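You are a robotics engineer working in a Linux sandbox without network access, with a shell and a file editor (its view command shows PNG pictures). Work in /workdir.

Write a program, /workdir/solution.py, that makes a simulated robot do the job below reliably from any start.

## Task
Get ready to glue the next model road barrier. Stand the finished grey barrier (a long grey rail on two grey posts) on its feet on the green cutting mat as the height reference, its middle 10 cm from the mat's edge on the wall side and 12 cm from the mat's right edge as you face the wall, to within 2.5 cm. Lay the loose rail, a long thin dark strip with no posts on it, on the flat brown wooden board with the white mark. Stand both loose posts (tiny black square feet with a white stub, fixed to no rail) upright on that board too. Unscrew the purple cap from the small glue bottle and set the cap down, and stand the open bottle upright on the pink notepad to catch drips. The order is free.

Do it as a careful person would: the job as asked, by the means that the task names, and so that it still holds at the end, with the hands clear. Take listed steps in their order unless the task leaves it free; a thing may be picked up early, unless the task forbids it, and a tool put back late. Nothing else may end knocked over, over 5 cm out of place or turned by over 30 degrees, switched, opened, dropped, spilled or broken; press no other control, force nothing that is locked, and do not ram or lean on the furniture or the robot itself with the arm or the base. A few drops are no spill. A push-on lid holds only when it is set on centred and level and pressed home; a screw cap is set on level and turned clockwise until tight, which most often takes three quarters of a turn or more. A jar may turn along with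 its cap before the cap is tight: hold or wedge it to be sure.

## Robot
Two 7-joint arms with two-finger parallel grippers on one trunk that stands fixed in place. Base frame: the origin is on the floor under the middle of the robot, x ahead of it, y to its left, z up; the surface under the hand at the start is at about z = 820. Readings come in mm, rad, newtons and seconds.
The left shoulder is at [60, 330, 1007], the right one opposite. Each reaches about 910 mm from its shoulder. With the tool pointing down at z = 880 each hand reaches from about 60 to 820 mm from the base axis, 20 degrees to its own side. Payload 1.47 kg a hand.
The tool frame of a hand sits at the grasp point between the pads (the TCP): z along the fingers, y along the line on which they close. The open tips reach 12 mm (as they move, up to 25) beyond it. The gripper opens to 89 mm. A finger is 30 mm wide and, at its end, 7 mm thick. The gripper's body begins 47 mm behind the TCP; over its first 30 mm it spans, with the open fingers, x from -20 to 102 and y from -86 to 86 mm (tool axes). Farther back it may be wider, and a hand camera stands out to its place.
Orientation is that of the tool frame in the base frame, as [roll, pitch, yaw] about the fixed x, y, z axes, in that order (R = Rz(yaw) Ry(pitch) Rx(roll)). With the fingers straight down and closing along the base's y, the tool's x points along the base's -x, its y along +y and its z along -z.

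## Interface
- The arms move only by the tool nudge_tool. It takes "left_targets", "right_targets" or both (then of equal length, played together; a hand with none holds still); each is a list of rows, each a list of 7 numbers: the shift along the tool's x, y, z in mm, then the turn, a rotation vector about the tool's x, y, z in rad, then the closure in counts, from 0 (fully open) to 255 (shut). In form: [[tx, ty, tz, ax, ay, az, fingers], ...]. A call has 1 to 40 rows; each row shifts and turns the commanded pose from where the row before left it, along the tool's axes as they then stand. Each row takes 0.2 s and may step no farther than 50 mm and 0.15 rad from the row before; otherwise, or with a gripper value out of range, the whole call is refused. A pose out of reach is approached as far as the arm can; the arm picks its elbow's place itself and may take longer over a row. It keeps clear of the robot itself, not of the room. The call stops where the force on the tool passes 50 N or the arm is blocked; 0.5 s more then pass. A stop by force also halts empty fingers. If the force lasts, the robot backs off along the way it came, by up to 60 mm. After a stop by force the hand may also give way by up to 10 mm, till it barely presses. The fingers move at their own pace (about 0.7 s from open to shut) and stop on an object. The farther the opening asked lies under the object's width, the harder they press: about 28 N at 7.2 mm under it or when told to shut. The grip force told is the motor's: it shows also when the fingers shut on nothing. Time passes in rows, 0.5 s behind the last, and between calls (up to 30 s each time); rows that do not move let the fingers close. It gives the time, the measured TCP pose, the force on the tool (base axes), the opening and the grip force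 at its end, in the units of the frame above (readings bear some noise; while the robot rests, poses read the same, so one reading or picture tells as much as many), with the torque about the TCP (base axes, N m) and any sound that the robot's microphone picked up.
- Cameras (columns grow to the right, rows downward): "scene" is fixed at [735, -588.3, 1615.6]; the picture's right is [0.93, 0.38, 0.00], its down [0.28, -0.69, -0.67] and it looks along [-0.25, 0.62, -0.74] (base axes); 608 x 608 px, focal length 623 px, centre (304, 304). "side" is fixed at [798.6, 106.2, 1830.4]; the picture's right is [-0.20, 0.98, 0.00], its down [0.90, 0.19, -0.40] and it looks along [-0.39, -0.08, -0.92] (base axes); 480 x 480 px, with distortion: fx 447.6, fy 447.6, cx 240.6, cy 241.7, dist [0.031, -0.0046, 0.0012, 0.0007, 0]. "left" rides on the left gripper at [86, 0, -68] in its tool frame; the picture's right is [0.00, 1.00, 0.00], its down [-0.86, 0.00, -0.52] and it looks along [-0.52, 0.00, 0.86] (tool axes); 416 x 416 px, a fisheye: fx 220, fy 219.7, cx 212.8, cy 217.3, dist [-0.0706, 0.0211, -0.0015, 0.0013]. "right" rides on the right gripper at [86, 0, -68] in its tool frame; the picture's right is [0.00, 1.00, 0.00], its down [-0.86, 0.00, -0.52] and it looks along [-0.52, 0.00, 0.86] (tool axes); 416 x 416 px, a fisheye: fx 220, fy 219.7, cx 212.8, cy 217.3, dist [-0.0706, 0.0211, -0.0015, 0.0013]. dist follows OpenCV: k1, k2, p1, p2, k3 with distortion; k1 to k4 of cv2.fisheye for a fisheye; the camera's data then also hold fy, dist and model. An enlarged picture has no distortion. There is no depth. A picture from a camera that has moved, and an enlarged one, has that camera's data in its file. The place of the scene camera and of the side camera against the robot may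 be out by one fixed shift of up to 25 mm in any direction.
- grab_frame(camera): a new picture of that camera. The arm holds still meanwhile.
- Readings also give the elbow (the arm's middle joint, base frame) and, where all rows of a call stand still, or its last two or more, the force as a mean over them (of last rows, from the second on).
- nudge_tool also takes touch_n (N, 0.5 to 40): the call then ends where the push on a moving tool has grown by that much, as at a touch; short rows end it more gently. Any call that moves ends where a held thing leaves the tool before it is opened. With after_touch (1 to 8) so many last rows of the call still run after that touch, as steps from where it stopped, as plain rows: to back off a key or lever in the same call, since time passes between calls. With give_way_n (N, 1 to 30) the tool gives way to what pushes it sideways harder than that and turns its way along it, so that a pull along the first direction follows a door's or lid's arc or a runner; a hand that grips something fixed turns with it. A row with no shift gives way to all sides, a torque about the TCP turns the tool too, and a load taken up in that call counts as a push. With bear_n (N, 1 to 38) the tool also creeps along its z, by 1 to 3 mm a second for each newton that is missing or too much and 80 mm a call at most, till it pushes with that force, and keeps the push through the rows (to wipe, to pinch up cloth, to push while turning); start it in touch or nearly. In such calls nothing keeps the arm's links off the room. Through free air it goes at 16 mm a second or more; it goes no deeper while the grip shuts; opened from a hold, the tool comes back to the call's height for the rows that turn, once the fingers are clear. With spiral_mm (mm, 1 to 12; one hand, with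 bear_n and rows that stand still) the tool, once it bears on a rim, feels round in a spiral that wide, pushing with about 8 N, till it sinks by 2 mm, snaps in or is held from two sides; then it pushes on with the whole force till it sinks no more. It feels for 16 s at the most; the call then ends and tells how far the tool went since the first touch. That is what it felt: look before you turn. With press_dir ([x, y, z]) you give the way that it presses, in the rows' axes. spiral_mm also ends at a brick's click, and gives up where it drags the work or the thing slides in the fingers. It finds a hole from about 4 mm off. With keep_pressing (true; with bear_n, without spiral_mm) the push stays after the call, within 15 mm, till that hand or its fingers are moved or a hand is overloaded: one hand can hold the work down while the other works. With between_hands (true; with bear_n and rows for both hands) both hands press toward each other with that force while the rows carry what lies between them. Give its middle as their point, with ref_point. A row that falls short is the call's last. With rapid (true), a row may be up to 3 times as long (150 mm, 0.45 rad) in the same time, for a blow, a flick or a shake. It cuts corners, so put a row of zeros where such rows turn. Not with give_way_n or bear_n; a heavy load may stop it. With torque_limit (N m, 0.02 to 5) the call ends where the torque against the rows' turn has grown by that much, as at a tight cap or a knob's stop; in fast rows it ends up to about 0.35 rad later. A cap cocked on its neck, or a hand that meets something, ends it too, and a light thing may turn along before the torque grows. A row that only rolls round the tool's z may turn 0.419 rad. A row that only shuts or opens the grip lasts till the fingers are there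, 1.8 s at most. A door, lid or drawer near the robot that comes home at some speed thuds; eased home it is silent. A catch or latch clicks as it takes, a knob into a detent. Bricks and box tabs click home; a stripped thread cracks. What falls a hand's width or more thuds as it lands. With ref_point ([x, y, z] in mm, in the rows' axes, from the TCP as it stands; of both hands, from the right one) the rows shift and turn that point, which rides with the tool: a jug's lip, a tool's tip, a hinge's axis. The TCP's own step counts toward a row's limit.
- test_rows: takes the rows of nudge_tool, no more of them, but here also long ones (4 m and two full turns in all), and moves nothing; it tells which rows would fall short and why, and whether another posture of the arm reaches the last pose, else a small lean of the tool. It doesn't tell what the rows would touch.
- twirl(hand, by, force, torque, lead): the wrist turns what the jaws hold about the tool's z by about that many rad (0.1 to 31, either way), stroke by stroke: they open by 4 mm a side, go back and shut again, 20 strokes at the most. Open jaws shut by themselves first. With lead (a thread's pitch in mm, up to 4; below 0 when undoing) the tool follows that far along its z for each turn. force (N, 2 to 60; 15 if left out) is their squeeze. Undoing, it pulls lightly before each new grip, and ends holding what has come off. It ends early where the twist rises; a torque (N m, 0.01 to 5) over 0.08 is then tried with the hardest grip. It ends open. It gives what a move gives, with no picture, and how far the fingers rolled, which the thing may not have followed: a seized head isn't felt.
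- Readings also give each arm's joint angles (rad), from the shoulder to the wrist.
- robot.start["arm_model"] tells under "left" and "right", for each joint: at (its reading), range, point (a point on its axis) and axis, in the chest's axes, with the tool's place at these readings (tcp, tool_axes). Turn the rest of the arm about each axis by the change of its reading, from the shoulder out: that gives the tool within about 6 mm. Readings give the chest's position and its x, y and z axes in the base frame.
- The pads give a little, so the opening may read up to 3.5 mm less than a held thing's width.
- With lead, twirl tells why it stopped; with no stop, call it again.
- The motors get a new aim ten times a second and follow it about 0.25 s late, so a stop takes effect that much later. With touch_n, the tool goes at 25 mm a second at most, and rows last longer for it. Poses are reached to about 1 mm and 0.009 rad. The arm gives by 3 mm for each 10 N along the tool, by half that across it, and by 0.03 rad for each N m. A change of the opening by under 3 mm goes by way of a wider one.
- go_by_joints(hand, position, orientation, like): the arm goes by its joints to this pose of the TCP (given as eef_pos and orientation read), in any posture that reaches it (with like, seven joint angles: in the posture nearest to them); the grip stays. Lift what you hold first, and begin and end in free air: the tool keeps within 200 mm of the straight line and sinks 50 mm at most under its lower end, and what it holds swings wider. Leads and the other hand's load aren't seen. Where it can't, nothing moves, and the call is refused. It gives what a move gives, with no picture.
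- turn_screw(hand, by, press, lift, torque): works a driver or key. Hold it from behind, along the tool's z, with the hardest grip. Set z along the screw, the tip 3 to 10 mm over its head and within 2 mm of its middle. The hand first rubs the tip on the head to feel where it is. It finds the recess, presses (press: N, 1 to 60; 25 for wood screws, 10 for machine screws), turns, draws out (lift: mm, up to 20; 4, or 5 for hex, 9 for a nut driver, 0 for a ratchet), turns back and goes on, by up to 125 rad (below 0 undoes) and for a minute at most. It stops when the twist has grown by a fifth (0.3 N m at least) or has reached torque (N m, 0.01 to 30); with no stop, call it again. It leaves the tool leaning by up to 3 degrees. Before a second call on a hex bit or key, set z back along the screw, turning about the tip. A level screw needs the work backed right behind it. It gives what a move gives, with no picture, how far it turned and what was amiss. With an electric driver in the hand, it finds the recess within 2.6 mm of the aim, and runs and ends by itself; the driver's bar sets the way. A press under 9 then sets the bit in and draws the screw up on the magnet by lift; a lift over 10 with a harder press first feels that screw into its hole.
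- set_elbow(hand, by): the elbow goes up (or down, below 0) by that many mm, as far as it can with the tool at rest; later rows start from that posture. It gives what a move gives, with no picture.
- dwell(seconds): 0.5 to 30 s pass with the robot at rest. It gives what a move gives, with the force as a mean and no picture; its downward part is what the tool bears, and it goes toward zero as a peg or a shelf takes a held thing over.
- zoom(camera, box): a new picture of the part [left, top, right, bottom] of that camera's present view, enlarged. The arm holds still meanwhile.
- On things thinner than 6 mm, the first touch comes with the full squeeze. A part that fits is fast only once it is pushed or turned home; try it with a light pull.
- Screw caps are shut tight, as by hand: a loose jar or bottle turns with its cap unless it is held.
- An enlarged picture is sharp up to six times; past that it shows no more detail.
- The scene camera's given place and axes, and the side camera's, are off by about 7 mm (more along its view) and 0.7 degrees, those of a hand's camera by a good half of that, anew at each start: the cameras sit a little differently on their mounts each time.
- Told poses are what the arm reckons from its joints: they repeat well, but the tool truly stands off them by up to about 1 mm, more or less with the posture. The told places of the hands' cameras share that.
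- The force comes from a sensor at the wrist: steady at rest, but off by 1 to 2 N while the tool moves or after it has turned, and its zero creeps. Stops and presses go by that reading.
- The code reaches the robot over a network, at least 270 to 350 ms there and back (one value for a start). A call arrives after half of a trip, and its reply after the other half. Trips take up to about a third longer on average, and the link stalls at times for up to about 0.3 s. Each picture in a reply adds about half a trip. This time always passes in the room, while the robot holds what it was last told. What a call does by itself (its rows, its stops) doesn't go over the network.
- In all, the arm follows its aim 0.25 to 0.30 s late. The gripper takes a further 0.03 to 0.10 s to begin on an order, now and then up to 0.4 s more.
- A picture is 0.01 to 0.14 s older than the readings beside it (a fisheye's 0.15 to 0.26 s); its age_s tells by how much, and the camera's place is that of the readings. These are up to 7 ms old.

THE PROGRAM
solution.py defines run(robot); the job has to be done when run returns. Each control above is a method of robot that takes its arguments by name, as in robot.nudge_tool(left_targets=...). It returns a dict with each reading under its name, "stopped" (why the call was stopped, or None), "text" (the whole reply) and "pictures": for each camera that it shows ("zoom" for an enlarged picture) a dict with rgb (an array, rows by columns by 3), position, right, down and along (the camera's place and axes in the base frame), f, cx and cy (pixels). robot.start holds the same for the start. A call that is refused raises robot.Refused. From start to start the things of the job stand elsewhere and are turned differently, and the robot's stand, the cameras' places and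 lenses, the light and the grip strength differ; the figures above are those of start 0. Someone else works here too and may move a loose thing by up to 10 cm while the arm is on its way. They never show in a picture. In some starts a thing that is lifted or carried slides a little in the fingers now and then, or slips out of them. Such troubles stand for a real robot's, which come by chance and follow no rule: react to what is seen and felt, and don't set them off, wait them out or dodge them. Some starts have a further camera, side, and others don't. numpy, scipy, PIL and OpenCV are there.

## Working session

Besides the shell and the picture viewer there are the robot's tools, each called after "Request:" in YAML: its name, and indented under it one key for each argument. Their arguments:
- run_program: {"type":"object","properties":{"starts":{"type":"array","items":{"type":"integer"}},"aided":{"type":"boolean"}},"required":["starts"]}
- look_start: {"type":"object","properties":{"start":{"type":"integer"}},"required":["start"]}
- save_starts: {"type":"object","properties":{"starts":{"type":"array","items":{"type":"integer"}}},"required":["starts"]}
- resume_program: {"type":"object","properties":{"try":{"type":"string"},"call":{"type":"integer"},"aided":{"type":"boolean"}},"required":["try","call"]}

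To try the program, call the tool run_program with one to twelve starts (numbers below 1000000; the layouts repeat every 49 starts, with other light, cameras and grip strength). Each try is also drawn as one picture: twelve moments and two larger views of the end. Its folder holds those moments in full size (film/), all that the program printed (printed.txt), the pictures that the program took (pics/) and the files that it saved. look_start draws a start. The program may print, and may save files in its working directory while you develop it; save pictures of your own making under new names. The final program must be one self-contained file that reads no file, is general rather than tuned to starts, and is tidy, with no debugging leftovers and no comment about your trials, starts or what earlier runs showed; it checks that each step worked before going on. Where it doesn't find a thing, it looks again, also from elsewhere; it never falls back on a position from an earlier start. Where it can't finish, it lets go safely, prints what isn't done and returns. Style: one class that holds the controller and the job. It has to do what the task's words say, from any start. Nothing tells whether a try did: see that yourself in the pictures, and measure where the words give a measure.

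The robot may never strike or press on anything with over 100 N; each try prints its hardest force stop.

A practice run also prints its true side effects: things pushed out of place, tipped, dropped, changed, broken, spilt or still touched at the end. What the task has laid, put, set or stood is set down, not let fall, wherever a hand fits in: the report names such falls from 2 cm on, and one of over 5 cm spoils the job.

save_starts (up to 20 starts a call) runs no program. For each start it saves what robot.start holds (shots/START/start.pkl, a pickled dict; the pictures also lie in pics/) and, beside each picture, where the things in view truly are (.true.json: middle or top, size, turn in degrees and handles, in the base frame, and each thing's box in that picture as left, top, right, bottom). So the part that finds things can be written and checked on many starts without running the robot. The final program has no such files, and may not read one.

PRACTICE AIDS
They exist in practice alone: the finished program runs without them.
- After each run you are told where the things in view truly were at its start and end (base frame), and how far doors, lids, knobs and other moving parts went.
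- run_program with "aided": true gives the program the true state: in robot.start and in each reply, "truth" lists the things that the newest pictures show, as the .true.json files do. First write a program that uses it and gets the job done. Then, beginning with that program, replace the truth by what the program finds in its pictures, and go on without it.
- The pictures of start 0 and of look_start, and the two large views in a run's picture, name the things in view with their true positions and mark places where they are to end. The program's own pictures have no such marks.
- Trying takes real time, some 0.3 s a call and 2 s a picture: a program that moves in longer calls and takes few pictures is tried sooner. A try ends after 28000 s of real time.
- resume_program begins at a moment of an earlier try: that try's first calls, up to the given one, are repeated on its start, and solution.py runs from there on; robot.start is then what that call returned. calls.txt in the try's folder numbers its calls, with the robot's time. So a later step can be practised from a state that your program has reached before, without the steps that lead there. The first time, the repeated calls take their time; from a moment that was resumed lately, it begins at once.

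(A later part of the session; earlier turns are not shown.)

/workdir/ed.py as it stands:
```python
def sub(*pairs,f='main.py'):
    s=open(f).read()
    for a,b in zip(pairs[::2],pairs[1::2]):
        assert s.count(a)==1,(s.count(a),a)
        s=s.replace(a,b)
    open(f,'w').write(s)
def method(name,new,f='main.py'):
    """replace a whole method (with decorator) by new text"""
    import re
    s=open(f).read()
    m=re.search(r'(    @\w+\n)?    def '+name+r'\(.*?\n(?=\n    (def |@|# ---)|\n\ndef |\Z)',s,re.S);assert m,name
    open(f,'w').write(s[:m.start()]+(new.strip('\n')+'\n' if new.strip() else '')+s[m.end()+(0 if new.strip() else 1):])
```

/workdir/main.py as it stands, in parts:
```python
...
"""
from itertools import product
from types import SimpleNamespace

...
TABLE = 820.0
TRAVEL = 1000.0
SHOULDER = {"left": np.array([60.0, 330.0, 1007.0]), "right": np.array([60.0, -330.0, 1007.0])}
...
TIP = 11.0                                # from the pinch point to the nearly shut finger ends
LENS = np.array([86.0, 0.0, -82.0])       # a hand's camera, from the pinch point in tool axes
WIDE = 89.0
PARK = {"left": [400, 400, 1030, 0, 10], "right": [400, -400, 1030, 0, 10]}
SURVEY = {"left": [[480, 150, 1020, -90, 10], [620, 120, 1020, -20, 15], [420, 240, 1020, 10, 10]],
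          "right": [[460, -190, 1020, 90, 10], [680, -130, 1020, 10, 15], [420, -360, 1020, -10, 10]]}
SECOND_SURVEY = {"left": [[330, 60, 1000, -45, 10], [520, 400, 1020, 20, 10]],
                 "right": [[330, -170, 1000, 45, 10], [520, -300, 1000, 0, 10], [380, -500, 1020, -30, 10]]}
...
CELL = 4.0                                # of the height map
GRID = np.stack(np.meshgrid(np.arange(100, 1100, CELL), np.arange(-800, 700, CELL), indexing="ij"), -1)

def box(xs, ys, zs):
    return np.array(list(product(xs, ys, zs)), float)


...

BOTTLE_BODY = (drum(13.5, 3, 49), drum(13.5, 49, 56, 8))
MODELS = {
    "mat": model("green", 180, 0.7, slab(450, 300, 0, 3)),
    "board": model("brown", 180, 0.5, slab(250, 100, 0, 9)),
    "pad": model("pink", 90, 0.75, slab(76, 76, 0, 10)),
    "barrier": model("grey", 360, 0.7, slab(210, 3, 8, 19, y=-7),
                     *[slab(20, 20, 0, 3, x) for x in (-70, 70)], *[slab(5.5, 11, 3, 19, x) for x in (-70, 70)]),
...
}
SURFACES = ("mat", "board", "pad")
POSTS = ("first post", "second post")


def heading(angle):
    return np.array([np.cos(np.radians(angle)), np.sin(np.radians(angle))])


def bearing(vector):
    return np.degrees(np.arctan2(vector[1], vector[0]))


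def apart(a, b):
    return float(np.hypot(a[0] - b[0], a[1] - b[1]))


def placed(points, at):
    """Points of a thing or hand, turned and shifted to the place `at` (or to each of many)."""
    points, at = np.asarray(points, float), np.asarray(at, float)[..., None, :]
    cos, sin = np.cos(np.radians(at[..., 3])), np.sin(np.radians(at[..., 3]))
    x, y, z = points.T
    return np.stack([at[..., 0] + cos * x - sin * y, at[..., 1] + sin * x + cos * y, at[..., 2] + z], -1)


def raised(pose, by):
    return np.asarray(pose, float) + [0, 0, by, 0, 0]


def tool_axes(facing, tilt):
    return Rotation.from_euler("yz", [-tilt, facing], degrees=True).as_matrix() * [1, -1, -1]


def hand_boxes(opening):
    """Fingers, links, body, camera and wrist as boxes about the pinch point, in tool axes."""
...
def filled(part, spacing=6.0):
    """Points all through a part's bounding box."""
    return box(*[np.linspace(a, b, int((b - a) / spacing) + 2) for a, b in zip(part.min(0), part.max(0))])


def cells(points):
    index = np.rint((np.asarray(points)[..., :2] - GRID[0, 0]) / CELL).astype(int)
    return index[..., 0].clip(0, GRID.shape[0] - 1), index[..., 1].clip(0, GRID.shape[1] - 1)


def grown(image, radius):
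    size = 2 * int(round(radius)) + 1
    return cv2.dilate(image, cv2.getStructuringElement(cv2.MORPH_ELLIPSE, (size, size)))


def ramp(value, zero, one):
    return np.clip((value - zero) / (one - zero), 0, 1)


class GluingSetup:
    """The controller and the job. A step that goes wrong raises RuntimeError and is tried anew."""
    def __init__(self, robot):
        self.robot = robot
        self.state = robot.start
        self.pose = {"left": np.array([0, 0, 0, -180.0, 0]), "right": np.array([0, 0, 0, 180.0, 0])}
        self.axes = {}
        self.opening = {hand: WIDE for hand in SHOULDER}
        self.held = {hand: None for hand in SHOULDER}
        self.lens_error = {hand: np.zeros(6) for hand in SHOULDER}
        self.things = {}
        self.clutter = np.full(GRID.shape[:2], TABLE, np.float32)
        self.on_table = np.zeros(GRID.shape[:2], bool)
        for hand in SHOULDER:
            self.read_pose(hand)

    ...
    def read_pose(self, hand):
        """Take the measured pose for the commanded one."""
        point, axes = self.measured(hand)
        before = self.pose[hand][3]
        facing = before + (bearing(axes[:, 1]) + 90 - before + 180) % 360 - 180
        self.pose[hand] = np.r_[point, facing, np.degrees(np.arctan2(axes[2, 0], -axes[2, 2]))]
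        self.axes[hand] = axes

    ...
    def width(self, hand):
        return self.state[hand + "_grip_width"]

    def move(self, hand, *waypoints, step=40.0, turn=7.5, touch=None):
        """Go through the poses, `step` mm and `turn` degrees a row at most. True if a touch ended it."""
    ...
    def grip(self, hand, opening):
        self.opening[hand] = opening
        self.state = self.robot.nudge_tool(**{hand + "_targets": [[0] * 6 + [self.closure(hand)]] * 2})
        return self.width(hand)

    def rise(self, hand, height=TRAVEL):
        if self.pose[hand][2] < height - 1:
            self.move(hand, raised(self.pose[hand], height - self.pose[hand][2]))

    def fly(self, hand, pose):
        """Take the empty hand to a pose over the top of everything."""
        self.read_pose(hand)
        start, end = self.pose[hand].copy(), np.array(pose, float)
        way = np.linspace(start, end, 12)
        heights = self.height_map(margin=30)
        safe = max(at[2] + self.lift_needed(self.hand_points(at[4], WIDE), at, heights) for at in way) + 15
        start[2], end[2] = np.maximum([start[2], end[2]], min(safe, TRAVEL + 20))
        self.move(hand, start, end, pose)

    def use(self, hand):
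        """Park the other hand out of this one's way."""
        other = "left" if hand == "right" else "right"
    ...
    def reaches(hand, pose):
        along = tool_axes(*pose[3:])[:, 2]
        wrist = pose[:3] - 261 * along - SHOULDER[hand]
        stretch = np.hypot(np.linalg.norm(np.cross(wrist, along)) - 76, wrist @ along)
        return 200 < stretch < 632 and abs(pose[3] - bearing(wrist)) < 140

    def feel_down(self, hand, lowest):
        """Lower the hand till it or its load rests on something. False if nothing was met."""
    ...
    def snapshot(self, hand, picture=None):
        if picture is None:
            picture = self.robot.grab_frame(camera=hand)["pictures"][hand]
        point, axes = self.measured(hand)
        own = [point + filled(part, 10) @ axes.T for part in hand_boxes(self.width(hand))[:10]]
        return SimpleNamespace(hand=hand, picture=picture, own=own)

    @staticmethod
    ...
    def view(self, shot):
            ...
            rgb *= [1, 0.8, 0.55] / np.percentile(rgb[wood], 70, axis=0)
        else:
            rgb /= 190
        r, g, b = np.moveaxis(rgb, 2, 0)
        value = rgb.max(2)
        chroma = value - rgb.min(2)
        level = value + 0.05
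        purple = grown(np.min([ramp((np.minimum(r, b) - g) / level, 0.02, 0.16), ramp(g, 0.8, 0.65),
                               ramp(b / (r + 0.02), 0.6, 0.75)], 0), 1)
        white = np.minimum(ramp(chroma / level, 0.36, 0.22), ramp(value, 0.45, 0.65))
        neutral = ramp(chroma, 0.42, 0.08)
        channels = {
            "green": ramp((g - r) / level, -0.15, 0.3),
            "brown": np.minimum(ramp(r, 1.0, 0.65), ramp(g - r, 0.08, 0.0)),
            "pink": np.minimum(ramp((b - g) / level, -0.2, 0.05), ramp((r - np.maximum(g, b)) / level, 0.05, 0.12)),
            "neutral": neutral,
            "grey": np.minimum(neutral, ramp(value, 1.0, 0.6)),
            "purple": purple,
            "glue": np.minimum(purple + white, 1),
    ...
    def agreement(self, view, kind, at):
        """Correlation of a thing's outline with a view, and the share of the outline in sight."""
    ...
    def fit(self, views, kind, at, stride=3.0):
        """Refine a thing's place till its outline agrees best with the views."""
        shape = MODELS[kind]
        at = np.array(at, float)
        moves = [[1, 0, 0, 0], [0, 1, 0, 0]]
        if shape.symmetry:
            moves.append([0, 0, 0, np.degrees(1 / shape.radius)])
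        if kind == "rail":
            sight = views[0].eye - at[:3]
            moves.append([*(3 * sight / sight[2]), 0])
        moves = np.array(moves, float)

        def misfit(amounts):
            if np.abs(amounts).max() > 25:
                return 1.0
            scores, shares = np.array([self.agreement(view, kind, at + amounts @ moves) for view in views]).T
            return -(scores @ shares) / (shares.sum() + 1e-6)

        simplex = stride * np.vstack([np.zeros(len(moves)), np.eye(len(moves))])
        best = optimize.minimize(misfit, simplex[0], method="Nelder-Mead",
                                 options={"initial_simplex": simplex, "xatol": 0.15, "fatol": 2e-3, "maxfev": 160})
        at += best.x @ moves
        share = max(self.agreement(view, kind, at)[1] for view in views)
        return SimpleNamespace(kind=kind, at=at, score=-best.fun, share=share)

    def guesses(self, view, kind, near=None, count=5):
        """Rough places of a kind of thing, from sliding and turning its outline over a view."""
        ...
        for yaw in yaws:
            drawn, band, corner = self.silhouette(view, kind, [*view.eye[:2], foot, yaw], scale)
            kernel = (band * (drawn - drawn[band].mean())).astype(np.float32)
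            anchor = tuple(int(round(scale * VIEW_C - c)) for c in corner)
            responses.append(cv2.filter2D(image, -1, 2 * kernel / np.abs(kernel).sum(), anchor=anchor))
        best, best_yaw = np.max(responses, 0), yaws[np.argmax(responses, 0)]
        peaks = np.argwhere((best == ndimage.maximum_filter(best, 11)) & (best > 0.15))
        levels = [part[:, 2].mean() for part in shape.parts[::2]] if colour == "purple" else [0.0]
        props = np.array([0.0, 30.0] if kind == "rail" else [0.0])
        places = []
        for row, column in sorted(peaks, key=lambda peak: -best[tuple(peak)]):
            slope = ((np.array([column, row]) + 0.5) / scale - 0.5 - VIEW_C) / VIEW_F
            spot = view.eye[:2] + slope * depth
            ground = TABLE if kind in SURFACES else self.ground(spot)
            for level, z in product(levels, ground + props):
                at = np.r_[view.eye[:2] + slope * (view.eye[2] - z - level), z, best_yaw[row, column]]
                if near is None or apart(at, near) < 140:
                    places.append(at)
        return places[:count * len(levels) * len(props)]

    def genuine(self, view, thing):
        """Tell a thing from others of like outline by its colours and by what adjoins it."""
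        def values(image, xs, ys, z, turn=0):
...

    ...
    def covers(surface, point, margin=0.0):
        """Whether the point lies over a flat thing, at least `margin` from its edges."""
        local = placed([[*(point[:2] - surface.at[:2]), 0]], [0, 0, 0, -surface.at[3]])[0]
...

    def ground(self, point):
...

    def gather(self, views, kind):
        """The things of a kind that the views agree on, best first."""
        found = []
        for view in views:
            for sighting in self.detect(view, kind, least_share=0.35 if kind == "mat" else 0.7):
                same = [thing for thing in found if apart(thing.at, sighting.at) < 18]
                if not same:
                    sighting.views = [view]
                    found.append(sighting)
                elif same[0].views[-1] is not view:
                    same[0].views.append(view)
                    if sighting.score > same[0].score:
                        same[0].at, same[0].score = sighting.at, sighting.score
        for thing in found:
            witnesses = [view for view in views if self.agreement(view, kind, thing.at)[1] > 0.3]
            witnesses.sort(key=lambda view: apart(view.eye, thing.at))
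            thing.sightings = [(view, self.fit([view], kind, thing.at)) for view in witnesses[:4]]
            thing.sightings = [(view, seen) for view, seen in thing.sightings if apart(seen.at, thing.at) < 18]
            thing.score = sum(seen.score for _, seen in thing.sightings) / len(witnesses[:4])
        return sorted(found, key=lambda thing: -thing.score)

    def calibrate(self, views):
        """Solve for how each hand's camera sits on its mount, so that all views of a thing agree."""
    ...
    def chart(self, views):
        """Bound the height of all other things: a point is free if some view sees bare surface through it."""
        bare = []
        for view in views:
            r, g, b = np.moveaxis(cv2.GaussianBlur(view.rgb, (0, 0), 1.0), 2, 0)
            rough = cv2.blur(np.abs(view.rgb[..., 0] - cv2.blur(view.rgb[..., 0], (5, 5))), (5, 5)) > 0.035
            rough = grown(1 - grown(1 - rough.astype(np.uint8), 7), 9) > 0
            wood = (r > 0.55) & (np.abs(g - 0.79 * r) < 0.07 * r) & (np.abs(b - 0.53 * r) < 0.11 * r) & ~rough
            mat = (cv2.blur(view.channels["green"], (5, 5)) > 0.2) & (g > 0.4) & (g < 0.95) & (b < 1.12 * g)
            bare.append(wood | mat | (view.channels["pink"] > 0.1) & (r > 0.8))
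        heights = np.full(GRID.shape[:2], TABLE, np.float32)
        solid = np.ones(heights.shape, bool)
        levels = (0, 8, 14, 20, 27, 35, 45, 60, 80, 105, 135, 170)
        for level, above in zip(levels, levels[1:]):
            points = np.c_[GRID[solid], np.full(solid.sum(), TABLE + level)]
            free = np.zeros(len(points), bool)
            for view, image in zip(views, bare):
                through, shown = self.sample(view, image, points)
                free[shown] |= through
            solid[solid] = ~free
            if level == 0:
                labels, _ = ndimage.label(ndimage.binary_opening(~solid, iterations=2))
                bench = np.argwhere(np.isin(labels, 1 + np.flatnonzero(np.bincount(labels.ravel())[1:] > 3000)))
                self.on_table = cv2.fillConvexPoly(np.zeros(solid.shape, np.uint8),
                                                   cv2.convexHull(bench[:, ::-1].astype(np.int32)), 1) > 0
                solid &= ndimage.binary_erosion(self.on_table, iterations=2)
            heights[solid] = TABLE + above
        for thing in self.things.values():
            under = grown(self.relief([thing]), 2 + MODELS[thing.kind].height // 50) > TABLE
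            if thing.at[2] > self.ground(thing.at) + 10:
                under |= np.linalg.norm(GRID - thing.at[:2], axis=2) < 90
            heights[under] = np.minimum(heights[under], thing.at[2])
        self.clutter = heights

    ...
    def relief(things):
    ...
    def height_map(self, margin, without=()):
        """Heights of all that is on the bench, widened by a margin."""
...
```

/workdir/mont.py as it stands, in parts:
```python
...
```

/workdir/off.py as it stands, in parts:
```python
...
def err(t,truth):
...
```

```bash
cd /workdir && cp main.py my/main_v1.py && cat > p1.py <<'E'
from ed import *
sub('from itertools import product\n','from functools import lru_cache\nfrom itertools import product\n',
'ramp(b / (r + 0.02), 0.6, 0.75)], 0), 1)','ramp(b / (r + 0.02), 0.3, 0.45)], 0), 1)',
'''        white = np.minimum(ramp(chroma / level, 0.36, 0.22), ramp(value, 0.45, 0.65))
''','''        white = np.min([ramp(chroma / level, 0.36, 0.22), ramp(value, 0.45, 0.65),
                        ramp((r - g) / level, 0.24, 0.16)], 0)
''',
'''SURFACES = ("mat", "board", "pad")
''','''GRASPS = {
    "barrier": grasps(20, (0.5, 7), (3.5, 10.5), 180, (0, 15, 25, 35, 45), alongs=(0, -40, 40), across=-7),
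    "rail": grasps(22, (6, 12), (0.5,), 180, (0, 10), alongs=(0, -25, 25)),
    "post": grasps(26, (2, 13), (5.5, 10.5), 90, (0, 15)),
    "bottle": grasps(45, (22, 30), (28,), 30, (0, 20)),
    "open bottle": grasps(45, (22, 30), (28,), 30, (0, 20)),
    "cap": grasps(34, (16, 23), (8,), 30, (0, 20)),
}
SURFACES = ("mat", "board", "pad")
''',
'''POSTS = ("first post", "second post")
''','''DESTINATIONS = {"barrier": "mat", "cap": None, "bottle": "pad", "rail": "board",
                "first post": "board", "second post": "board"}
''',
'''BOTTLE_BODY = (''','''def grasps(opening, widths, clearances, turn, tilts, alongs=(0,), across=0):
    """Poses of a hand in a thing's own frame, with the finger ends a clearance above its foot."""
    poses = [np.array([along, across, clearance + heading(tilt) @ [TIP, 15], facing, tilt])
             for clearance, facing, tilt, along in product(clearances, range(0, 360, turn), tilts, alongs)]
    return SimpleNamespace(opening=opening, widths=widths, poses=poses)


BOTTLE_BODY = (''',
'''def heading(angle):
    return np.array([np.cos(np.radians(angle)), np.sin(np.radians(angle))])


''','',
'''def box(xs''','''def heading(angle):
    return np.array([np.cos(np.radians(angle)), np.sin(np.radians(angle))])


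def box(xs''',
'''def cells(points):''','''@lru_cache
def hand_points(tilt, opening):
    """The underside of a hand that faces along x, as points about its pinch point."""
    points = np.vstack([filled(part, 4) for part in hand_boxes(opening)]) @ tool_axes(0, tilt).T
    points = points[np.argsort(points[:, 2])]
    return points[np.unique(np.rint(points[:, :2] / CELL), axis=0, return_index=True)[1]]


def laden_points(kind, grasp):
    """The same for a hand together with the thing that it holds."""
    load = np.vstack([filled(part) for part in MODELS[kind].parts]) - grasp[:3]
    return np.vstack([hand_points(round(grasp[4]), GRASPS[kind].opening), placed(load, [0, 0, 0, -grasp[3]])])


def hand_pose(hand, grasp, at):
    """The pose of a hand that has this grasp on a thing at this place."""
    point = placed([grasp[:3]], at)[0]
    outward = bearing(point - SHOULDER[hand])
    return np.r_[point, outward + wrapped(at[3] + grasp[3] - outward), grasp[4]]


def load_place(grasp, pose):
    """The place of a thing that a hand in this pose has this grasp on."""
    yaw = pose[3] - grasp[3]
    return np.r_[placed([-grasp[:3]], [*pose[:3], yaw])[0], yaw]


def lift_needed(points, pose, heights):
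    """How far a hand's points must rise from this pose (or each of many) to clear the heights."""
    points = placed(points, pose)
    return (heights[cells(points)] - points[..., 2]).max(-1)


def cells(points):''',
'''def apart(a, b):''','''def wrapped(angle, period=360):
    return (angle + period / 2) % period - period / 2


def apart(a, b):''',
'before + (bearing(axes[:, 1]) + 90 - before + 180) % 360 - 180','before + wrapped(bearing(axes[:, 1]) + 90 - before)',
'''        self.held = {hand: None for hand in SHOULDER}
''','''        self.held = {}
''',
'''        self.things = {}
''','''        self.kinds = {name: name.split()[-1] for name in (*SURFACES, *DESTINATIONS) if name != "cap"}
        self.things = {}
''',
'''        return SimpleNamespace(hand=hand, picture=picture, own=own)
''','''        if hand in self.held:
            load = self.things[self.held[hand].name]
            own += [placed(filled(part, 10), load.at) for part in MODELS[load.kind].parts]
        return SimpleNamespace(hand=hand, picture=picture, own=own)
''',
'''        if kind == "rail":
            sight = views[0].eye - at[:3]
            moves.append([*(3 * sight / sight[2]), 0])
''','''        if kind == "rail" and len(views) > 1:
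            moves.append([0, 0, 1, 0])
''',
'''        props = np.array([0.0, 30.0] if kind == "rail" else [0.0])
''','''        props = np.array([0.0, 15.0, 30.0] if kind == "rail" else [0.0])
''',
)
method('fly','''
    def fly(self, hand, pose):
        """Take the empty hand, open, to a pose over the top of everything; park the other one first."""
        self.park("left" if hand == "right" else "right")
        start, end = self.pose[hand].copy(), np.array(pose, float)
        heights = self.height_map(margin=30)
        safe = max(at[2] + lift_needed(hand_points(round(at[4], -1), WIDE), at, heights)
                   for at in np.linspace(start, end, 15))
        start[2], end[2] = np.maximum([start[2], end[2]], min(safe + 25, TRAVEL + 20))
        self.opening[hand] = WIDE
        self.move(hand, start, end, pose)
''')
method('use','''
    def park(self, hand):
        if apart(self.pose[hand], PARK[hand]) > 5:
            self.rise(hand)
            self.move(hand, PARK[hand])
''')
method('detect','''
    def credible(self, view, thing, least_share):
        return thing.score > MODELS[thing.kind].least_score and thing.share > least_share and self.genuine(view, thing)

    def detect(self, view, kind, least_share, near=None):
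        """The things of a kind that a view shows, best first."""
        starts = self.guesses(view, kind, near, 2 if kind in SURFACES else 8 if kind == "post" else 4)
        found = [self.fit([view], kind, at) for at in starts]
        return sorted((thing for thing in found if self.credible(view, thing, least_share)),
                      key=lambda thing: -thing.score)
''')
sub('''                if near is None or apart(at, near) < 140:
''','''                in_reach = min(apart(at, shoulder) for shoulder in SHOULDER.values()) < 900
                if in_reach and (near is None or apart(at, near) < 140):
''')
method('gather','''
    def gather(self, views, kind):
        """The things of a kind that the views agree on, best first."""
        sightings = [thing for view in views for thing in self.detect(view, kind, 0.35 if kind == "mat" else 0.7)]
        found = []
        for thing in sorted(sightings, key=lambda thing: -thing.score * thing.share):
            if all(apart(thing.at, other.at) > 18 for other in found):
                witnesses = sorted((view for view in views if self.agreement(view, kind, thing.at)[1] > 0.3),
                                   key=lambda view: apart(view.eye, thing.at))[:4]
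                fits = [self.fit([view], kind, thing.at) for view in witnesses]
                votes = [seen.score * (1 if self.genuine(view, seen) else 0.5) * (apart(seen.at, thing.at) < 18)
                         for view, seen in zip(witnesses, fits)]
                thing.score = np.average(votes + [0.4], weights=[seen.share for seen in fits] + [0.5])
                found.append(thing)
        return sorted((thing for thing in found if thing.score > MODELS[kind].least_score - 0.15),
                      key=lambda thing: -thing.score)
''')
sub('''                bench = np.argwhere(np.isin(labels, 1 + np.flatnonzero(np.bincount(labels.ravel())[1:] > 3000)))
''','''                bench = np.argwhere(labels == 1 + np.bincount(labels.ravel(), minlength=2)[1:].argmax())
''',
'''            mat = (cv2.blur(view.channels["green"], (5, 5)) > 0.2) & (g > 0.4) & (g < 0.95) & (b < 1.12 * g)
''','''            mat = (cv2.blur(view.channels["green"], (5, 5)) > 0.6) & (g > 0.4) & (g < 0.95) & (b < 1.12 * g)
            mat |= (grown(mat.astype(np.uint8), 4) & grown(wood.astype(np.uint8), 4)) > 0
''',
'''        for thing in self.things.values():
            under = grown(self.relief([thing]), 2 + MODELS[thing.kind].height // 50) > TABLE
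            if thing.at[2] > self.ground(thing.at) + 10:
                under |= np.linalg.norm(GRID - thing.at[:2], axis=2) < 90
            heights[under] = np.minimum(heights[under], thing.at[2])
''','''        for thing in self.things.values():
            if thing.kind != "mat":
                heights[grown(self.relief([thing]), 3 + MODELS[thing.kind].height // 50) > TABLE] = TABLE
            if thing.at[2] > self.ground(thing.at) + 10:
                heights[np.linalg.norm(GRID - thing.at[:2], axis=2) < 64] = thing.at[2]
''')
open('main.py','a').write('''
    # ------------------------------------------------------------------ looking

    def survey(self, shots, stations):
        """Look the whole bench over, find the things and chart what else stands about."""
        for hand, poses in stations:
            self.park("left" if hand == "right" else "right")
            self.rise(hand)
            self.opening[hand] = WIDE
            for pose in poses:
                self.move(hand, pose)
                shots.append(self.snapshot(hand))
        views = [self.view(shot) for shot in shots]
        self.things = {}
        for kind in dict.fromkeys(self.kinds.values()):
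            self.things.update(zip([name for name in self.kinds if self.kinds[name] == kind], self.gather(views, kind)))
        self.calibrate(views)
        views = [self.view(shot) for shot in shots]
        self.things = {name: self.fit(views, thing.kind, thing.at) for name, thing in self.things.items()}
        self.chart(views)

    def glance(self, hand, wanted, least_share=0.6):
        """Take a picture and follow the wanted thing, and any other that was moved. True if it was seen."""
        view = self.view(self.snapshot(hand))
        loads = [load.name for load in self.held.values()]
        spotted = False
        for name, thing in self.things.items():
            share = least_share if name == wanted else 0.95
            if name in loads or name != wanted and self.agreement(view, thing.kind, thing.at)[1] < share:
                continue
            now = self.fit([view], thing.kind, thing.at)
            if not self.credible(view, now, share):
                twins = [other for other in self.things.values() if other.kind == thing.kind and other is not thing]
                now = next((seen for seen in self.detect(view, thing.kind, max(share, 0.4), thing.at)
                            if all(apart(seen.at, twin.at) > 15 for twin in twins)), None)
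            if now and (apart(now.at, thing.at) > 10 or name == wanted and not loads):
                thing.at = now.at
            spotted |= name == wanted and now is not None
        return spotted

    def find(self, name):
        """Look at a thing from above; if it isn't there, from other sides, and then all over the bench."""
        for turn, height in ((0, 960), (70, 1020)) if name in self.things else ():
            at = self.things[name].at
            hand = min(SHOULDER, key=lambda hand: apart(at, SHOULDER[hand]) + 0.3 * apart(at, self.pose[hand]))
            outward = bearing(at[:3] - SHOULDER[hand])
            pose = np.r_[at[:2] - 60 * heading(outward + turn), height, outward + turn, 15]
            while apart(pose, SHOULDER[hand]) > 500 and not self.reaches(hand, pose):
                pose[:2] -= 10 * heading(outward)
            self.fly(hand, pose)
            if self.glance(hand, name):
                return
        self.survey([], [(hand, SURVEY[hand] + SECOND_SURVEY[hand]) for hand in SHOULDER])
        if name not in self.things:
            raise RuntimeError(f"the {name} is nowhere to be seen")

    # ------------------------------------------------------------------ planning

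    def free_spots(self, name, near):
        """Level places for a thing, on the bench or the mat and clear of all else, each with its cost."""
        heights = self.height_map(0, [name])
        level = self.on_table & (heights < TABLE + 4) & (grown(heights, 1) == heights)
        room = CELL * ndimage.distance_transform_edt(level)[::4, ::4] - MODELS[self.kinds[name]].radius
        points, room = GRID[::4, ::4][room > 15], room[room > 15]
        costs = 0.2 * np.linalg.norm(points - near, axis=1) - room.clip(0, 45) + 3 * (heights[cells(points)] - TABLE)
        return [(np.r_[points[i], self.ground(points[i]), self.things[name].at[3] + turn], costs[i])
                for i in np.argsort(costs)[:60] for turn in (0, -30)]

    def barrier_spot(self):
        """10 cm from the mat's edge on the wall side and 12 cm from its right edge."""
        mat = self.things["mat"].at
        half_length, half_depth, top = MODELS["mat"].parts[0].max(0)
        return placed([[half_depth - 100, 120 - half_length, top]], [*mat[:3], wrapped(mat[3] + 90, 180)])[0]

    def goals(self, name):
        """The places where a thing may end, each with its cost."""
        if name == "cap":
            return self.free_spots(name, self.things[name].at[:2])
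        surface = self.things[DESTINATIONS[name]]
        if name == "barrier":
            return [(np.r_[self.barrier_spot(), surface.at[3] + yaw], 0) for yaw in range(0, 360, 10)]
        if name == "bottle":
            spots = [(0, 0, yaw, 0) for yaw in range(0, 360, 20)]
        elif name == "rail":
            spots = [(0, y, yaw, abs(abs(y) - 28) / 2) for y in (-28, -14, 0, 14, 28) for yaw in (0, 180)]
        else:
            spots = [(x, y, yaw, abs(abs(x) - 65) / 2) for x in (-95, -65, 65, 95) for y in (-20, 20)
                     for yaw in range(0, 360, 30)]
        top = MODELS[surface.kind].height
        return [(np.r_[placed([[x, y, top]], surface.at)[0], surface.at[3] + yaw], cost) for x, y, yaw, cost in spots]

    def in_place(self, name):
        thing = self.things[name]
        if name == "cap":
            return self.ground(thing.at) < TABLE + 4
        if name == "barrier":
            return apart(thing.at, self.barrier_spot()) < 15
        outline = placed(MODELS[thing.kind].parts[0], thing.at)
        return all(self.covers(self.things[DESTINATIONS[name]], point, 4) for point in outline)

    def effort(self, hand, pose, points, maps):
        """What a pose costs: without bound if out of reach or blocked, more if crowded or awkward."""
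        if not self.reaches(hand, pose) or lift_needed(points, pose, maps[0]) > 1:
            return np.inf
        crowding = sum(lift_needed(points, pose, heights) > 1 for heights in maps[1:])
        twist = abs(pose[3] - bearing(pose[:3] - SHOULDER[hand]))
        return 12 * crowding + 0.05 * twist + 0.02 * apart(pose, SHOULDER[hand])

    def clearance_maps(self, name):
        return [self.height_map(margin, [name]) for margin in (0, 4, 8, 16)]

    def best_release(self, hand, name, grasp, goals, maps):
        """The cost and pose of the best way to set a thing down with this grasp."""
        points = laden_points(self.kinds[name], grasp)
        facing = hand_pose(hand, grasp, self.things[name].at)[3]
        poses = [(hand_pose(hand, grasp, goal), cost) for goal, cost in goals]
        return min(((cost + self.effort(hand, pose, points, maps) + 0.05 * abs(pose[3] - facing), pose)
                    for pose, cost in poses), key=lambda option: option[0], default=(np.inf, None))

    def choose_grasp(self, name, goals):
        """The hand and grasp that best take a thing from where it is to one of the goals."""
        thing, maps = self.things[name], self.clearance_maps(name)
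        least, best = np.inf, None
        for grasp, hand in product(GRASPS[thing.kind].poses, SHOULDER):
            points = hand_points(round(grasp[4]), GRASPS[thing.kind].opening)
            cost = np.abs(grasp) @ [0.5, 0, 2, 0, 0.5] + self.effort(hand, hand_pose(hand, grasp, thing.at), points, maps)
            if cost + min(extra for _, extra in goals) < least:
                cost += self.best_release(hand, name, grasp, goals, maps)[0]
                if cost < least:
                    least, best = cost, (hand, grasp)
        if best is None:
            raise RuntimeError(f"no hand can take the {name} to its place")
        return best

    def route(self, hand, end):
        """A low way for the hand and its load to a little above a pose, round tall things if it can be."""
        load, start = self.held[hand], self.pose[hand]
        points = laden_points(self.kinds[load.name], load.grasp)[::2]
        near, wide = self.height_map(4, [load.name]), self.height_map(16, [load.name])
        sideways = heading(bearing(end - start) + 90)
        options = []
        for part, swerve, turned in product((0.2, 0.5, 0.8), range(-150, 151, 50), (0, 0.5, 1)):
            via = start + (end - start) * [part, part, part, turned, 0] + [*(swerve * sideways), 0, 0, 0]
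            way = np.vstack([np.linspace(a, b, int(max(apart(a, b) / 16, abs(a[3] - b[3]) / 6)) + 2)
                             for a, b in ((start, via), (via, end))])
            # Close neighbours at either end are passed by the narrow margin.
            from_ends = np.minimum(*[np.abs(way - pose) @ [1, 1, 0, 1, 0] for pose in (start, end)])
            lifts = np.where(from_ends < 25, lift_needed(points, way, near), lift_needed(points, way, wide))
            way[:, 2] = ndimage.maximum_filter1d(way[:, 2] + lifts, 5) + CARRY_GAP
            if all(self.reaches(hand, pose) for pose in way):
                options.append((way[:, 2].max() + way[:, 2].mean() + 1.5 * len(way), way))
        if not options:
            raise RuntimeError(f"there is no way to carry the {load.name}")
        return min(options, key=lambda option: option[0])[1]

    # ------------------------------------------------------------------ handling

    def holds(self, hand, kind):
        narrowest, widest = GRASPS[kind].widths
        return narrowest < self.width(hand) < widest

    def close_on(self, hand, pose, kind):
        """Bring the open fingers straight down round a thing and shut them on it."""
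        self.move(hand, [*pose[:2], self.pose[hand][2], *pose[3:]])
        self.grip(hand, GRASPS[kind].opening)
        if self.move(hand, raised(pose, 8 if kind == "rail" else 0), step=5, touch=6):
            raise RuntimeError(f"the fingers met something on their way to the {kind}")
        if kind == "rail":
            self.skim(hand, pose[2] - 6)
        self.grip(hand, 0)
        if not self.holds(hand, kind):
            self.grip(hand, GRASPS[kind].opening)
            raise RuntimeError(f"the fingers missed the {kind}")

    def skim(self, hand, lowest):
        """Feel for what lies under the finger ends and ease them just off it."""
        free = self.state[hand + "_ft_force"][2]
        if self.feel_down(hand, lowest):
            pressed = self.state[hand + "_ft_force"][2] - free
            self.move(hand, raised(self.pose[hand], 0.3 * max(pressed, 0) + 0.3))

    def take_hold(self, hand, name, grasp):
        """Go over a thing, make sure of its place with a last look, and grip it."""
        thing = self.things[name]
        planned = hand_pose(hand, grasp, thing.at)
        lift = lift_needed(hand_points(round(grasp[4]), WIDE), planned, self.height_map(12))
        self.fly(hand, raised(planned, max(45, lift + 15)))
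        if not self.glance(hand, name, 0.35):
            raise RuntimeError(f"the {name} is no longer under the hand")
        pose = hand_pose(hand, grasp, thing.at)
        if np.abs(pose - planned).max() > 7:
            raise RuntimeError(f"the {name} is not where it was")
        self.close_on(hand, pose, thing.kind)
        self.held[hand] = SimpleNamespace(name=name, grasp=grasp)

    def carry(self, hand, end):
        load = self.held[hand]
        way = self.route(hand, end)
        try:
            self.move(hand, way[0], step=8)
            self.move(hand, *way[1:])
        finally:
            self.things[load.name].at = load_place(load.grasp, self.pose[hand])
        if not self.holds(hand, self.kinds[load.name]):
            raise RuntimeError(f"the {load.name} slipped out of the fingers")

    def deliver(self, hand, goals):
        """Carry the hand's load to over the best of the goals."""
        load = self.held[hand]
        cost, pose = self.best_release(hand, load.name, load.grasp, goals, self.clearance_maps(load.name))
        if cost == np.inf:
            raise RuntimeError(f"there is no room for the {load.name}")
        self.carry(hand, pose)

    def set_down(self, hand):
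        """Lower the hand's load till it rests, let go of it and draw the hand up."""
        load = self.held.pop(hand)
        thing = self.things[load.name]
        if self.holds(hand, thing.kind):
            rest = self.ground(thing.at) + load.grasp[2]
            if self.pose[hand][2] < rest + 20 or not self.move(
                    hand, raised(self.pose[hand], rest + 12 - self.pose[hand][2]), step=3, touch=4):
                self.feel_down(hand, TABLE + load.grasp[2] - 6)
            self.grip(hand, GRASPS[thing.kind].opening)
        thing.at[2] = self.ground(thing.at)
        self.move(hand, raised(self.pose[hand], max(MODELS[thing.kind].height - load.grasp[2], 0) + 35), step=12)

    def let_go(self):
        """After a trouble: set down what is still held and raise both hands."""
        for hand in SHOULDER:
            self.read_pose(hand)
            if hand in self.held:
                self.set_down(hand)
            elif self.opening[hand] == 0:
                self.grip(hand, self.width(hand) + 12)
            self.rise(hand)

    # ------------------------------------------------------------------ the job

    def set_aside(self, name, near):
        spots = self.free_spots(name, near)
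        hand, grasp = self.choose_grasp(name, spots)
        self.take_hold(hand, name, grasp)
        self.deliver(hand, spots)
        self.set_down(hand)

    def put_in_place(self, name):
        surface = self.things[DESTINATIONS[name]]
        hand, grasp = self.choose_grasp(name, self.goals(name))
        self.take_hold(hand, name, grasp)
        origin = self.pose[hand]
        for _ in range(3):
            aimed_at = surface.at
            self.deliver(hand, self.goals(name))
            if not self.glance(hand, surface.kind, 0.1):
                break
            if surface.at is aimed_at:
                self.set_down(hand)
                return
        self.carry(hand, origin)
        raise RuntimeError(f"the {surface.kind} is not where it was")

    def plan_unscrewing(self):
        """A side grasp on the bottle for the right hand, and the left hand's poses through one stroke."""
        bottle, maps = self.things["bottle"], self.clearance_maps("bottle")
        options = []
        for facing, tilt, lean in product(range(70, 131, 15), (68, 60), (28, 35, 42)):
            grasp = np.array([0, 0, 30, facing - bottle.at[3], tilt])
            cost = self.effort("right", hand_pose("right", grasp, bottle.at), hand_points(tilt, 45), maps)
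            stroke = [np.r_[bottle.at[:2], bottle.at[2] + CAP_PINCH, facing - turn, lean] for turn in range(225, 129, -5)]
            stroke = [pose for pose in stroke if self.reaches("left", pose) and self.reaches("left", raised(pose, 50))]
            if cost < np.inf and len(stroke) > 9:
                cost += 0.3 * abs(facing - 100) + abs(tilt - 68) + abs(lean - 30) - 2 * len(stroke)
                options.append((cost, grasp, stroke))
        return min(options, key=lambda option: option[0])[1:] if options else None

    def unscrew(self, stroke):
        """Turn the cap, stroke by stroke, till a light pull lifts it."""
        self.close_on("left", stroke[0], "cap")
        sweep = stroke[-1][3] - stroke[0][3]
        for turned in np.arange(sweep, 1200, sweep):
            self.move("left", *stroke[1:])
            if turned > 260:
                if not self.move("left", raised(stroke[-1], 7), step=1, touch=4):
                    return
                self.move("left", stroke[-1])
            self.grip("left", GRASPS["cap"].opening)
            self.move("left", stroke[0])
            self.grip("left", 0)
            if not self.holds("left", "cap"):
                break
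        raise RuntimeError("the cap does not come off")

    def open_bottle(self):
        self.find("bottle")
        if not self.plan_unscrewing():
            self.set_aside("bottle", WORKPLACE)
            self.find("bottle")
        plan = self.plan_unscrewing()
        if not plan:
            raise RuntimeError("the hands cannot both get at the bottle")
        hold, stroke = plan
        bottle = self.things["bottle"]
        self.take_hold("right", "bottle", hold)
        stroke = [np.r_[bottle.at[:2], pose[2:]] for pose in stroke]
        self.move("left", raised(stroke[0], 90) - [*(70 * heading(stroke[0][3])), 0, 0, 0], raised(stroke[0], 45))
        self.unscrew(stroke)

        grasp = np.array([0, 0, CAP_PINCH - CAP_SEAT, 0, stroke[-1][4]])
        self.kinds.update(bottle="open bottle", cap="cap")
        bottle.kind = "open bottle"
        self.things["cap"] = SimpleNamespace(kind="cap", at=load_place(grasp, self.pose["left"]))
        self.held["left"] = SimpleNamespace(name="cap", grasp=grasp)
        away = heading(self.pose["right"][3])
        self.deliver("left", [(spot, cost) for spot, cost in self.free_spots("cap", bottle.at[:2] + 60 * away)
                              if (spot[:2] - bottle.at[:2]) @ away > 25])
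        self.set_down("left")
        self.set_down("right")

    def settle(self, name):
        """See whether a thing is in its place, and bring it there if not. True if it was there already."""
        if name in ("cap", "bottle") and "cap" not in self.kinds:
            self.open_bottle()
            self.find("cap")
            return False
        if DESTINATIONS[name]:
            self.find(DESTINATIONS[name])
        self.find(name)
        if self.in_place(name):
            return True
        if DESTINATIONS[name]:
            self.put_in_place(name)
        else:
            self.set_aside(name, self.things[name].at[:2])
        self.find(name)
        if not self.in_place(name):
            raise RuntimeError(f"the {name} did not end in its place")
        return False

    def attempt(self, step, *arguments):
        """Run a step, and once more after a trouble. Gives its result, or None."""
        for _ in range(2):
            try:
                return step(*arguments)
            except (RuntimeError, self.robot.Refused) as trouble:
                print("Trouble:", trouble)
                self.let_go()
        return None

    def run(self):
        self.survey([self.snapshot(hand, self.state["pictures"][hand]) for hand in SHOULDER], SURVEY.items())
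        for _ in range(4):
            undone = [name for name in DESTINATIONS if not self.attempt(self.settle, name)]
            if not undone:
                break
        for hand in SHOULDER:
            self.attempt(self.park, hand)
        print("Not seen in its place: " + ", ".join(undone) if undone else "Everything is in its place.")


def run(robot):
    GluingSetup(robot).run()
''')
sub('''WIDE = 89.0
''','''WIDE = 89.0
CARRY_GAP = 11.0                          # between a carried thing and what it passes over
CAP_SEAT, CAP_PINCH = 56.0, 76.0          # the cap's rim, and where it is gripped, over the bottle's foot
WORKPLACE = (430.0, -80.0)                # both hands work well together here
''')
E
python p1.py && cat > t3.py <<'E'
from off import *
ims=[]
for run in sorted(glob.glob(sys.argv[1])):
    j,shots,L=load(run);truth=shots[0].truth;t0=time.time()
    shots=[shots[i] for i in ((0,1,2,3,4,7,8,9) if '005' in run else range(8))];print(run)
    G=j.gather
    def gather(V,kind):
        fs=G(V,kind);print('  ',kind,[(round(float(t.score),2),round(float(np.linalg.norm(err(t,truth))))) for t in fs[:4]],end='');return fs
    j.gather=gather
    j.survey(shots,[]);print()
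    for n,t in j.things.items(): print('  ',n[:6],err(t,truth),round(t.score,2),t.at[2].round(1) if n=='rail' else '',end='')
    print(round(time.time()-t0));del j.gather;pickle.dump((j.things,j.clutter,j.on_table,j.lens_error),open(run+'/survey.pkl','wb'))
    im=cv2.applyColorMap(np.clip((j.clutter-820)*3,0,255).astype('u1'),cv2.COLORMAP_TURBO)[...,::-1].copy();im[~j.on_table]=90;im[(j.relief(j.things.values())>820)&(j.clutter==820)]//=2;ims.append(cv2.resize(im[::-1,::-1],None,fx=1.4,fy=1.4,interpolation=0))
while len(ims)%3: ims.append(ims[0]*0)
cv2.imwrite('my/a.png',np.vstack([np.hstack(ims[i:i+3]) for i in range(0,len(ims),3)])[...,::-1])
E
python t3.py 'runs/005*'
```

```text
runs/005_start1
   mat [(0.76, 6)]   board [(0.76, 6)]   pad [(0.82, 5)]   barrier [(0.83, 5)]   bottle [(0.76, 5)]   rail []   post [(0.82, 5), (0.82, 5), (0.69, 434)]
   mat [ 1.4 -0.9] 0.84    board [0.4 0.6] 0.72    pad [ 0.4 -1.8] 0.79    barrie [0.1 0.5] 0.85    bottle [ 0.4 -0. ] 0.79    first  [0.4 0.5] 0.86    second [0.5 0.5] 0.86 18
runs/005_start13
   mat [(0.71, 5)]   board [(0.68, 8)]   pad [(0.83, 2)]   barrier [(0.8, 3)]   bottle [(0.56, 10)]   rail [(0.79, 6)]   post [(0.83, 7), (0.82, 6), (0.72, 405)]
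   mat [ 1.2 -1.3] 0.83    board [1.  7.7] 0.5    pad [-0.4 -0.7] 0.83    barrie [-0.5 -0.8] 0.82    bottle [-0.7 -0.1] 0.73    rail [0.8 1. ] 0.78 847.5   first  [ 0.4 -0.2] 0.86    second [ 0.  -0.9] 0.86 21
runs/005_start19
   mat [(0.83, 5), (0.65, 110)]   board [(0.71, 8)]   pad [(0.85, 6)]   barrier [(0.82, 4)]   bottle [(0.8, 5)]   rail [(0.81, 6), (0.68, 23)]   post [(0.82, 7), (0.81, 5), (0.7, 406), (0.64, 533)]
   mat [ 2.2 -0.6] 0.86    board [1.2 0.1] 0.7    pad [ 2.1 -0.8] 0.86    barrie [0.6 0.7] 0.83    bottle [ 0.4 -0.1] 0.8    rail [ 1.3 -2.1] 0.82 847.4   first  [1.3 0.2] 0.86    second [1.  0.1] 0.86 19
runs/005_start2
   mat [(0.77, 4), (0.55, 112)]   board [(0.7, 4)]   pad [(0.87, 4)]   barrier [(0.81, 2)]   bottle [(0.78, 4)]   rail [(0.75, 1), (0.72, 548), (0.65, 746)]   post [(0.83, 4), (0.82, 2), (0.65, 538), (0.61, 427)]
   mat [ 2.3 -0.7] 0.88    board [2.  0.7] 0.69    pad [ 0.8 -1.1] 0.79    barrie [-0.1  0.7] 0.85    bottle [0.9 0.1] 0.73    rail [1.5 1.8] 0.79 847.9   first  [0.7 1.4] 0.86    second [0.7 1.3] 0.84 18
runs/005_start3
   mat [(0.73, 4)]   board [(0.71, 3), (0.38, 56)]   pad [(0.84, 3)]   barrier [(0.71, 7)]   bottle [(0.78, 3)]   rail [(0.76, 9), (0.7, 539), (0.66, 739)]   post [(0.82, 5), (0.8, 5), (0.72, 438)]
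   mat [2.2 0.4] 0.88    board [2.1 1.7] 0.68    pad [-0.4 -0.5] 0.89    barrie [0.3 2.1] 0.72    bottle [0.2 0.3] 0.77    rail [1.7 3.3] 0.79 847.7   first  [0.7 1.8] 0.86    second [1.3 2.5] 0.85 20
runs/005_start9
   mat [(0.64, 10), (0.56, 11)]   board [(0.59, 6)]   pad []   barrier []   bottle []   rail [(0.8, 7)]   post [(0.82, 8), (0.8, 8), (0.65, 370)]
   mat [-0.1  1.5] 0.8    board [-1.8  0.1] 0.72    rail [-2.4 -0.2] 0.77 847.4   first  [-1.8 -0.3] 0.87    second [-1.6 -0. ] 0.86 19
```

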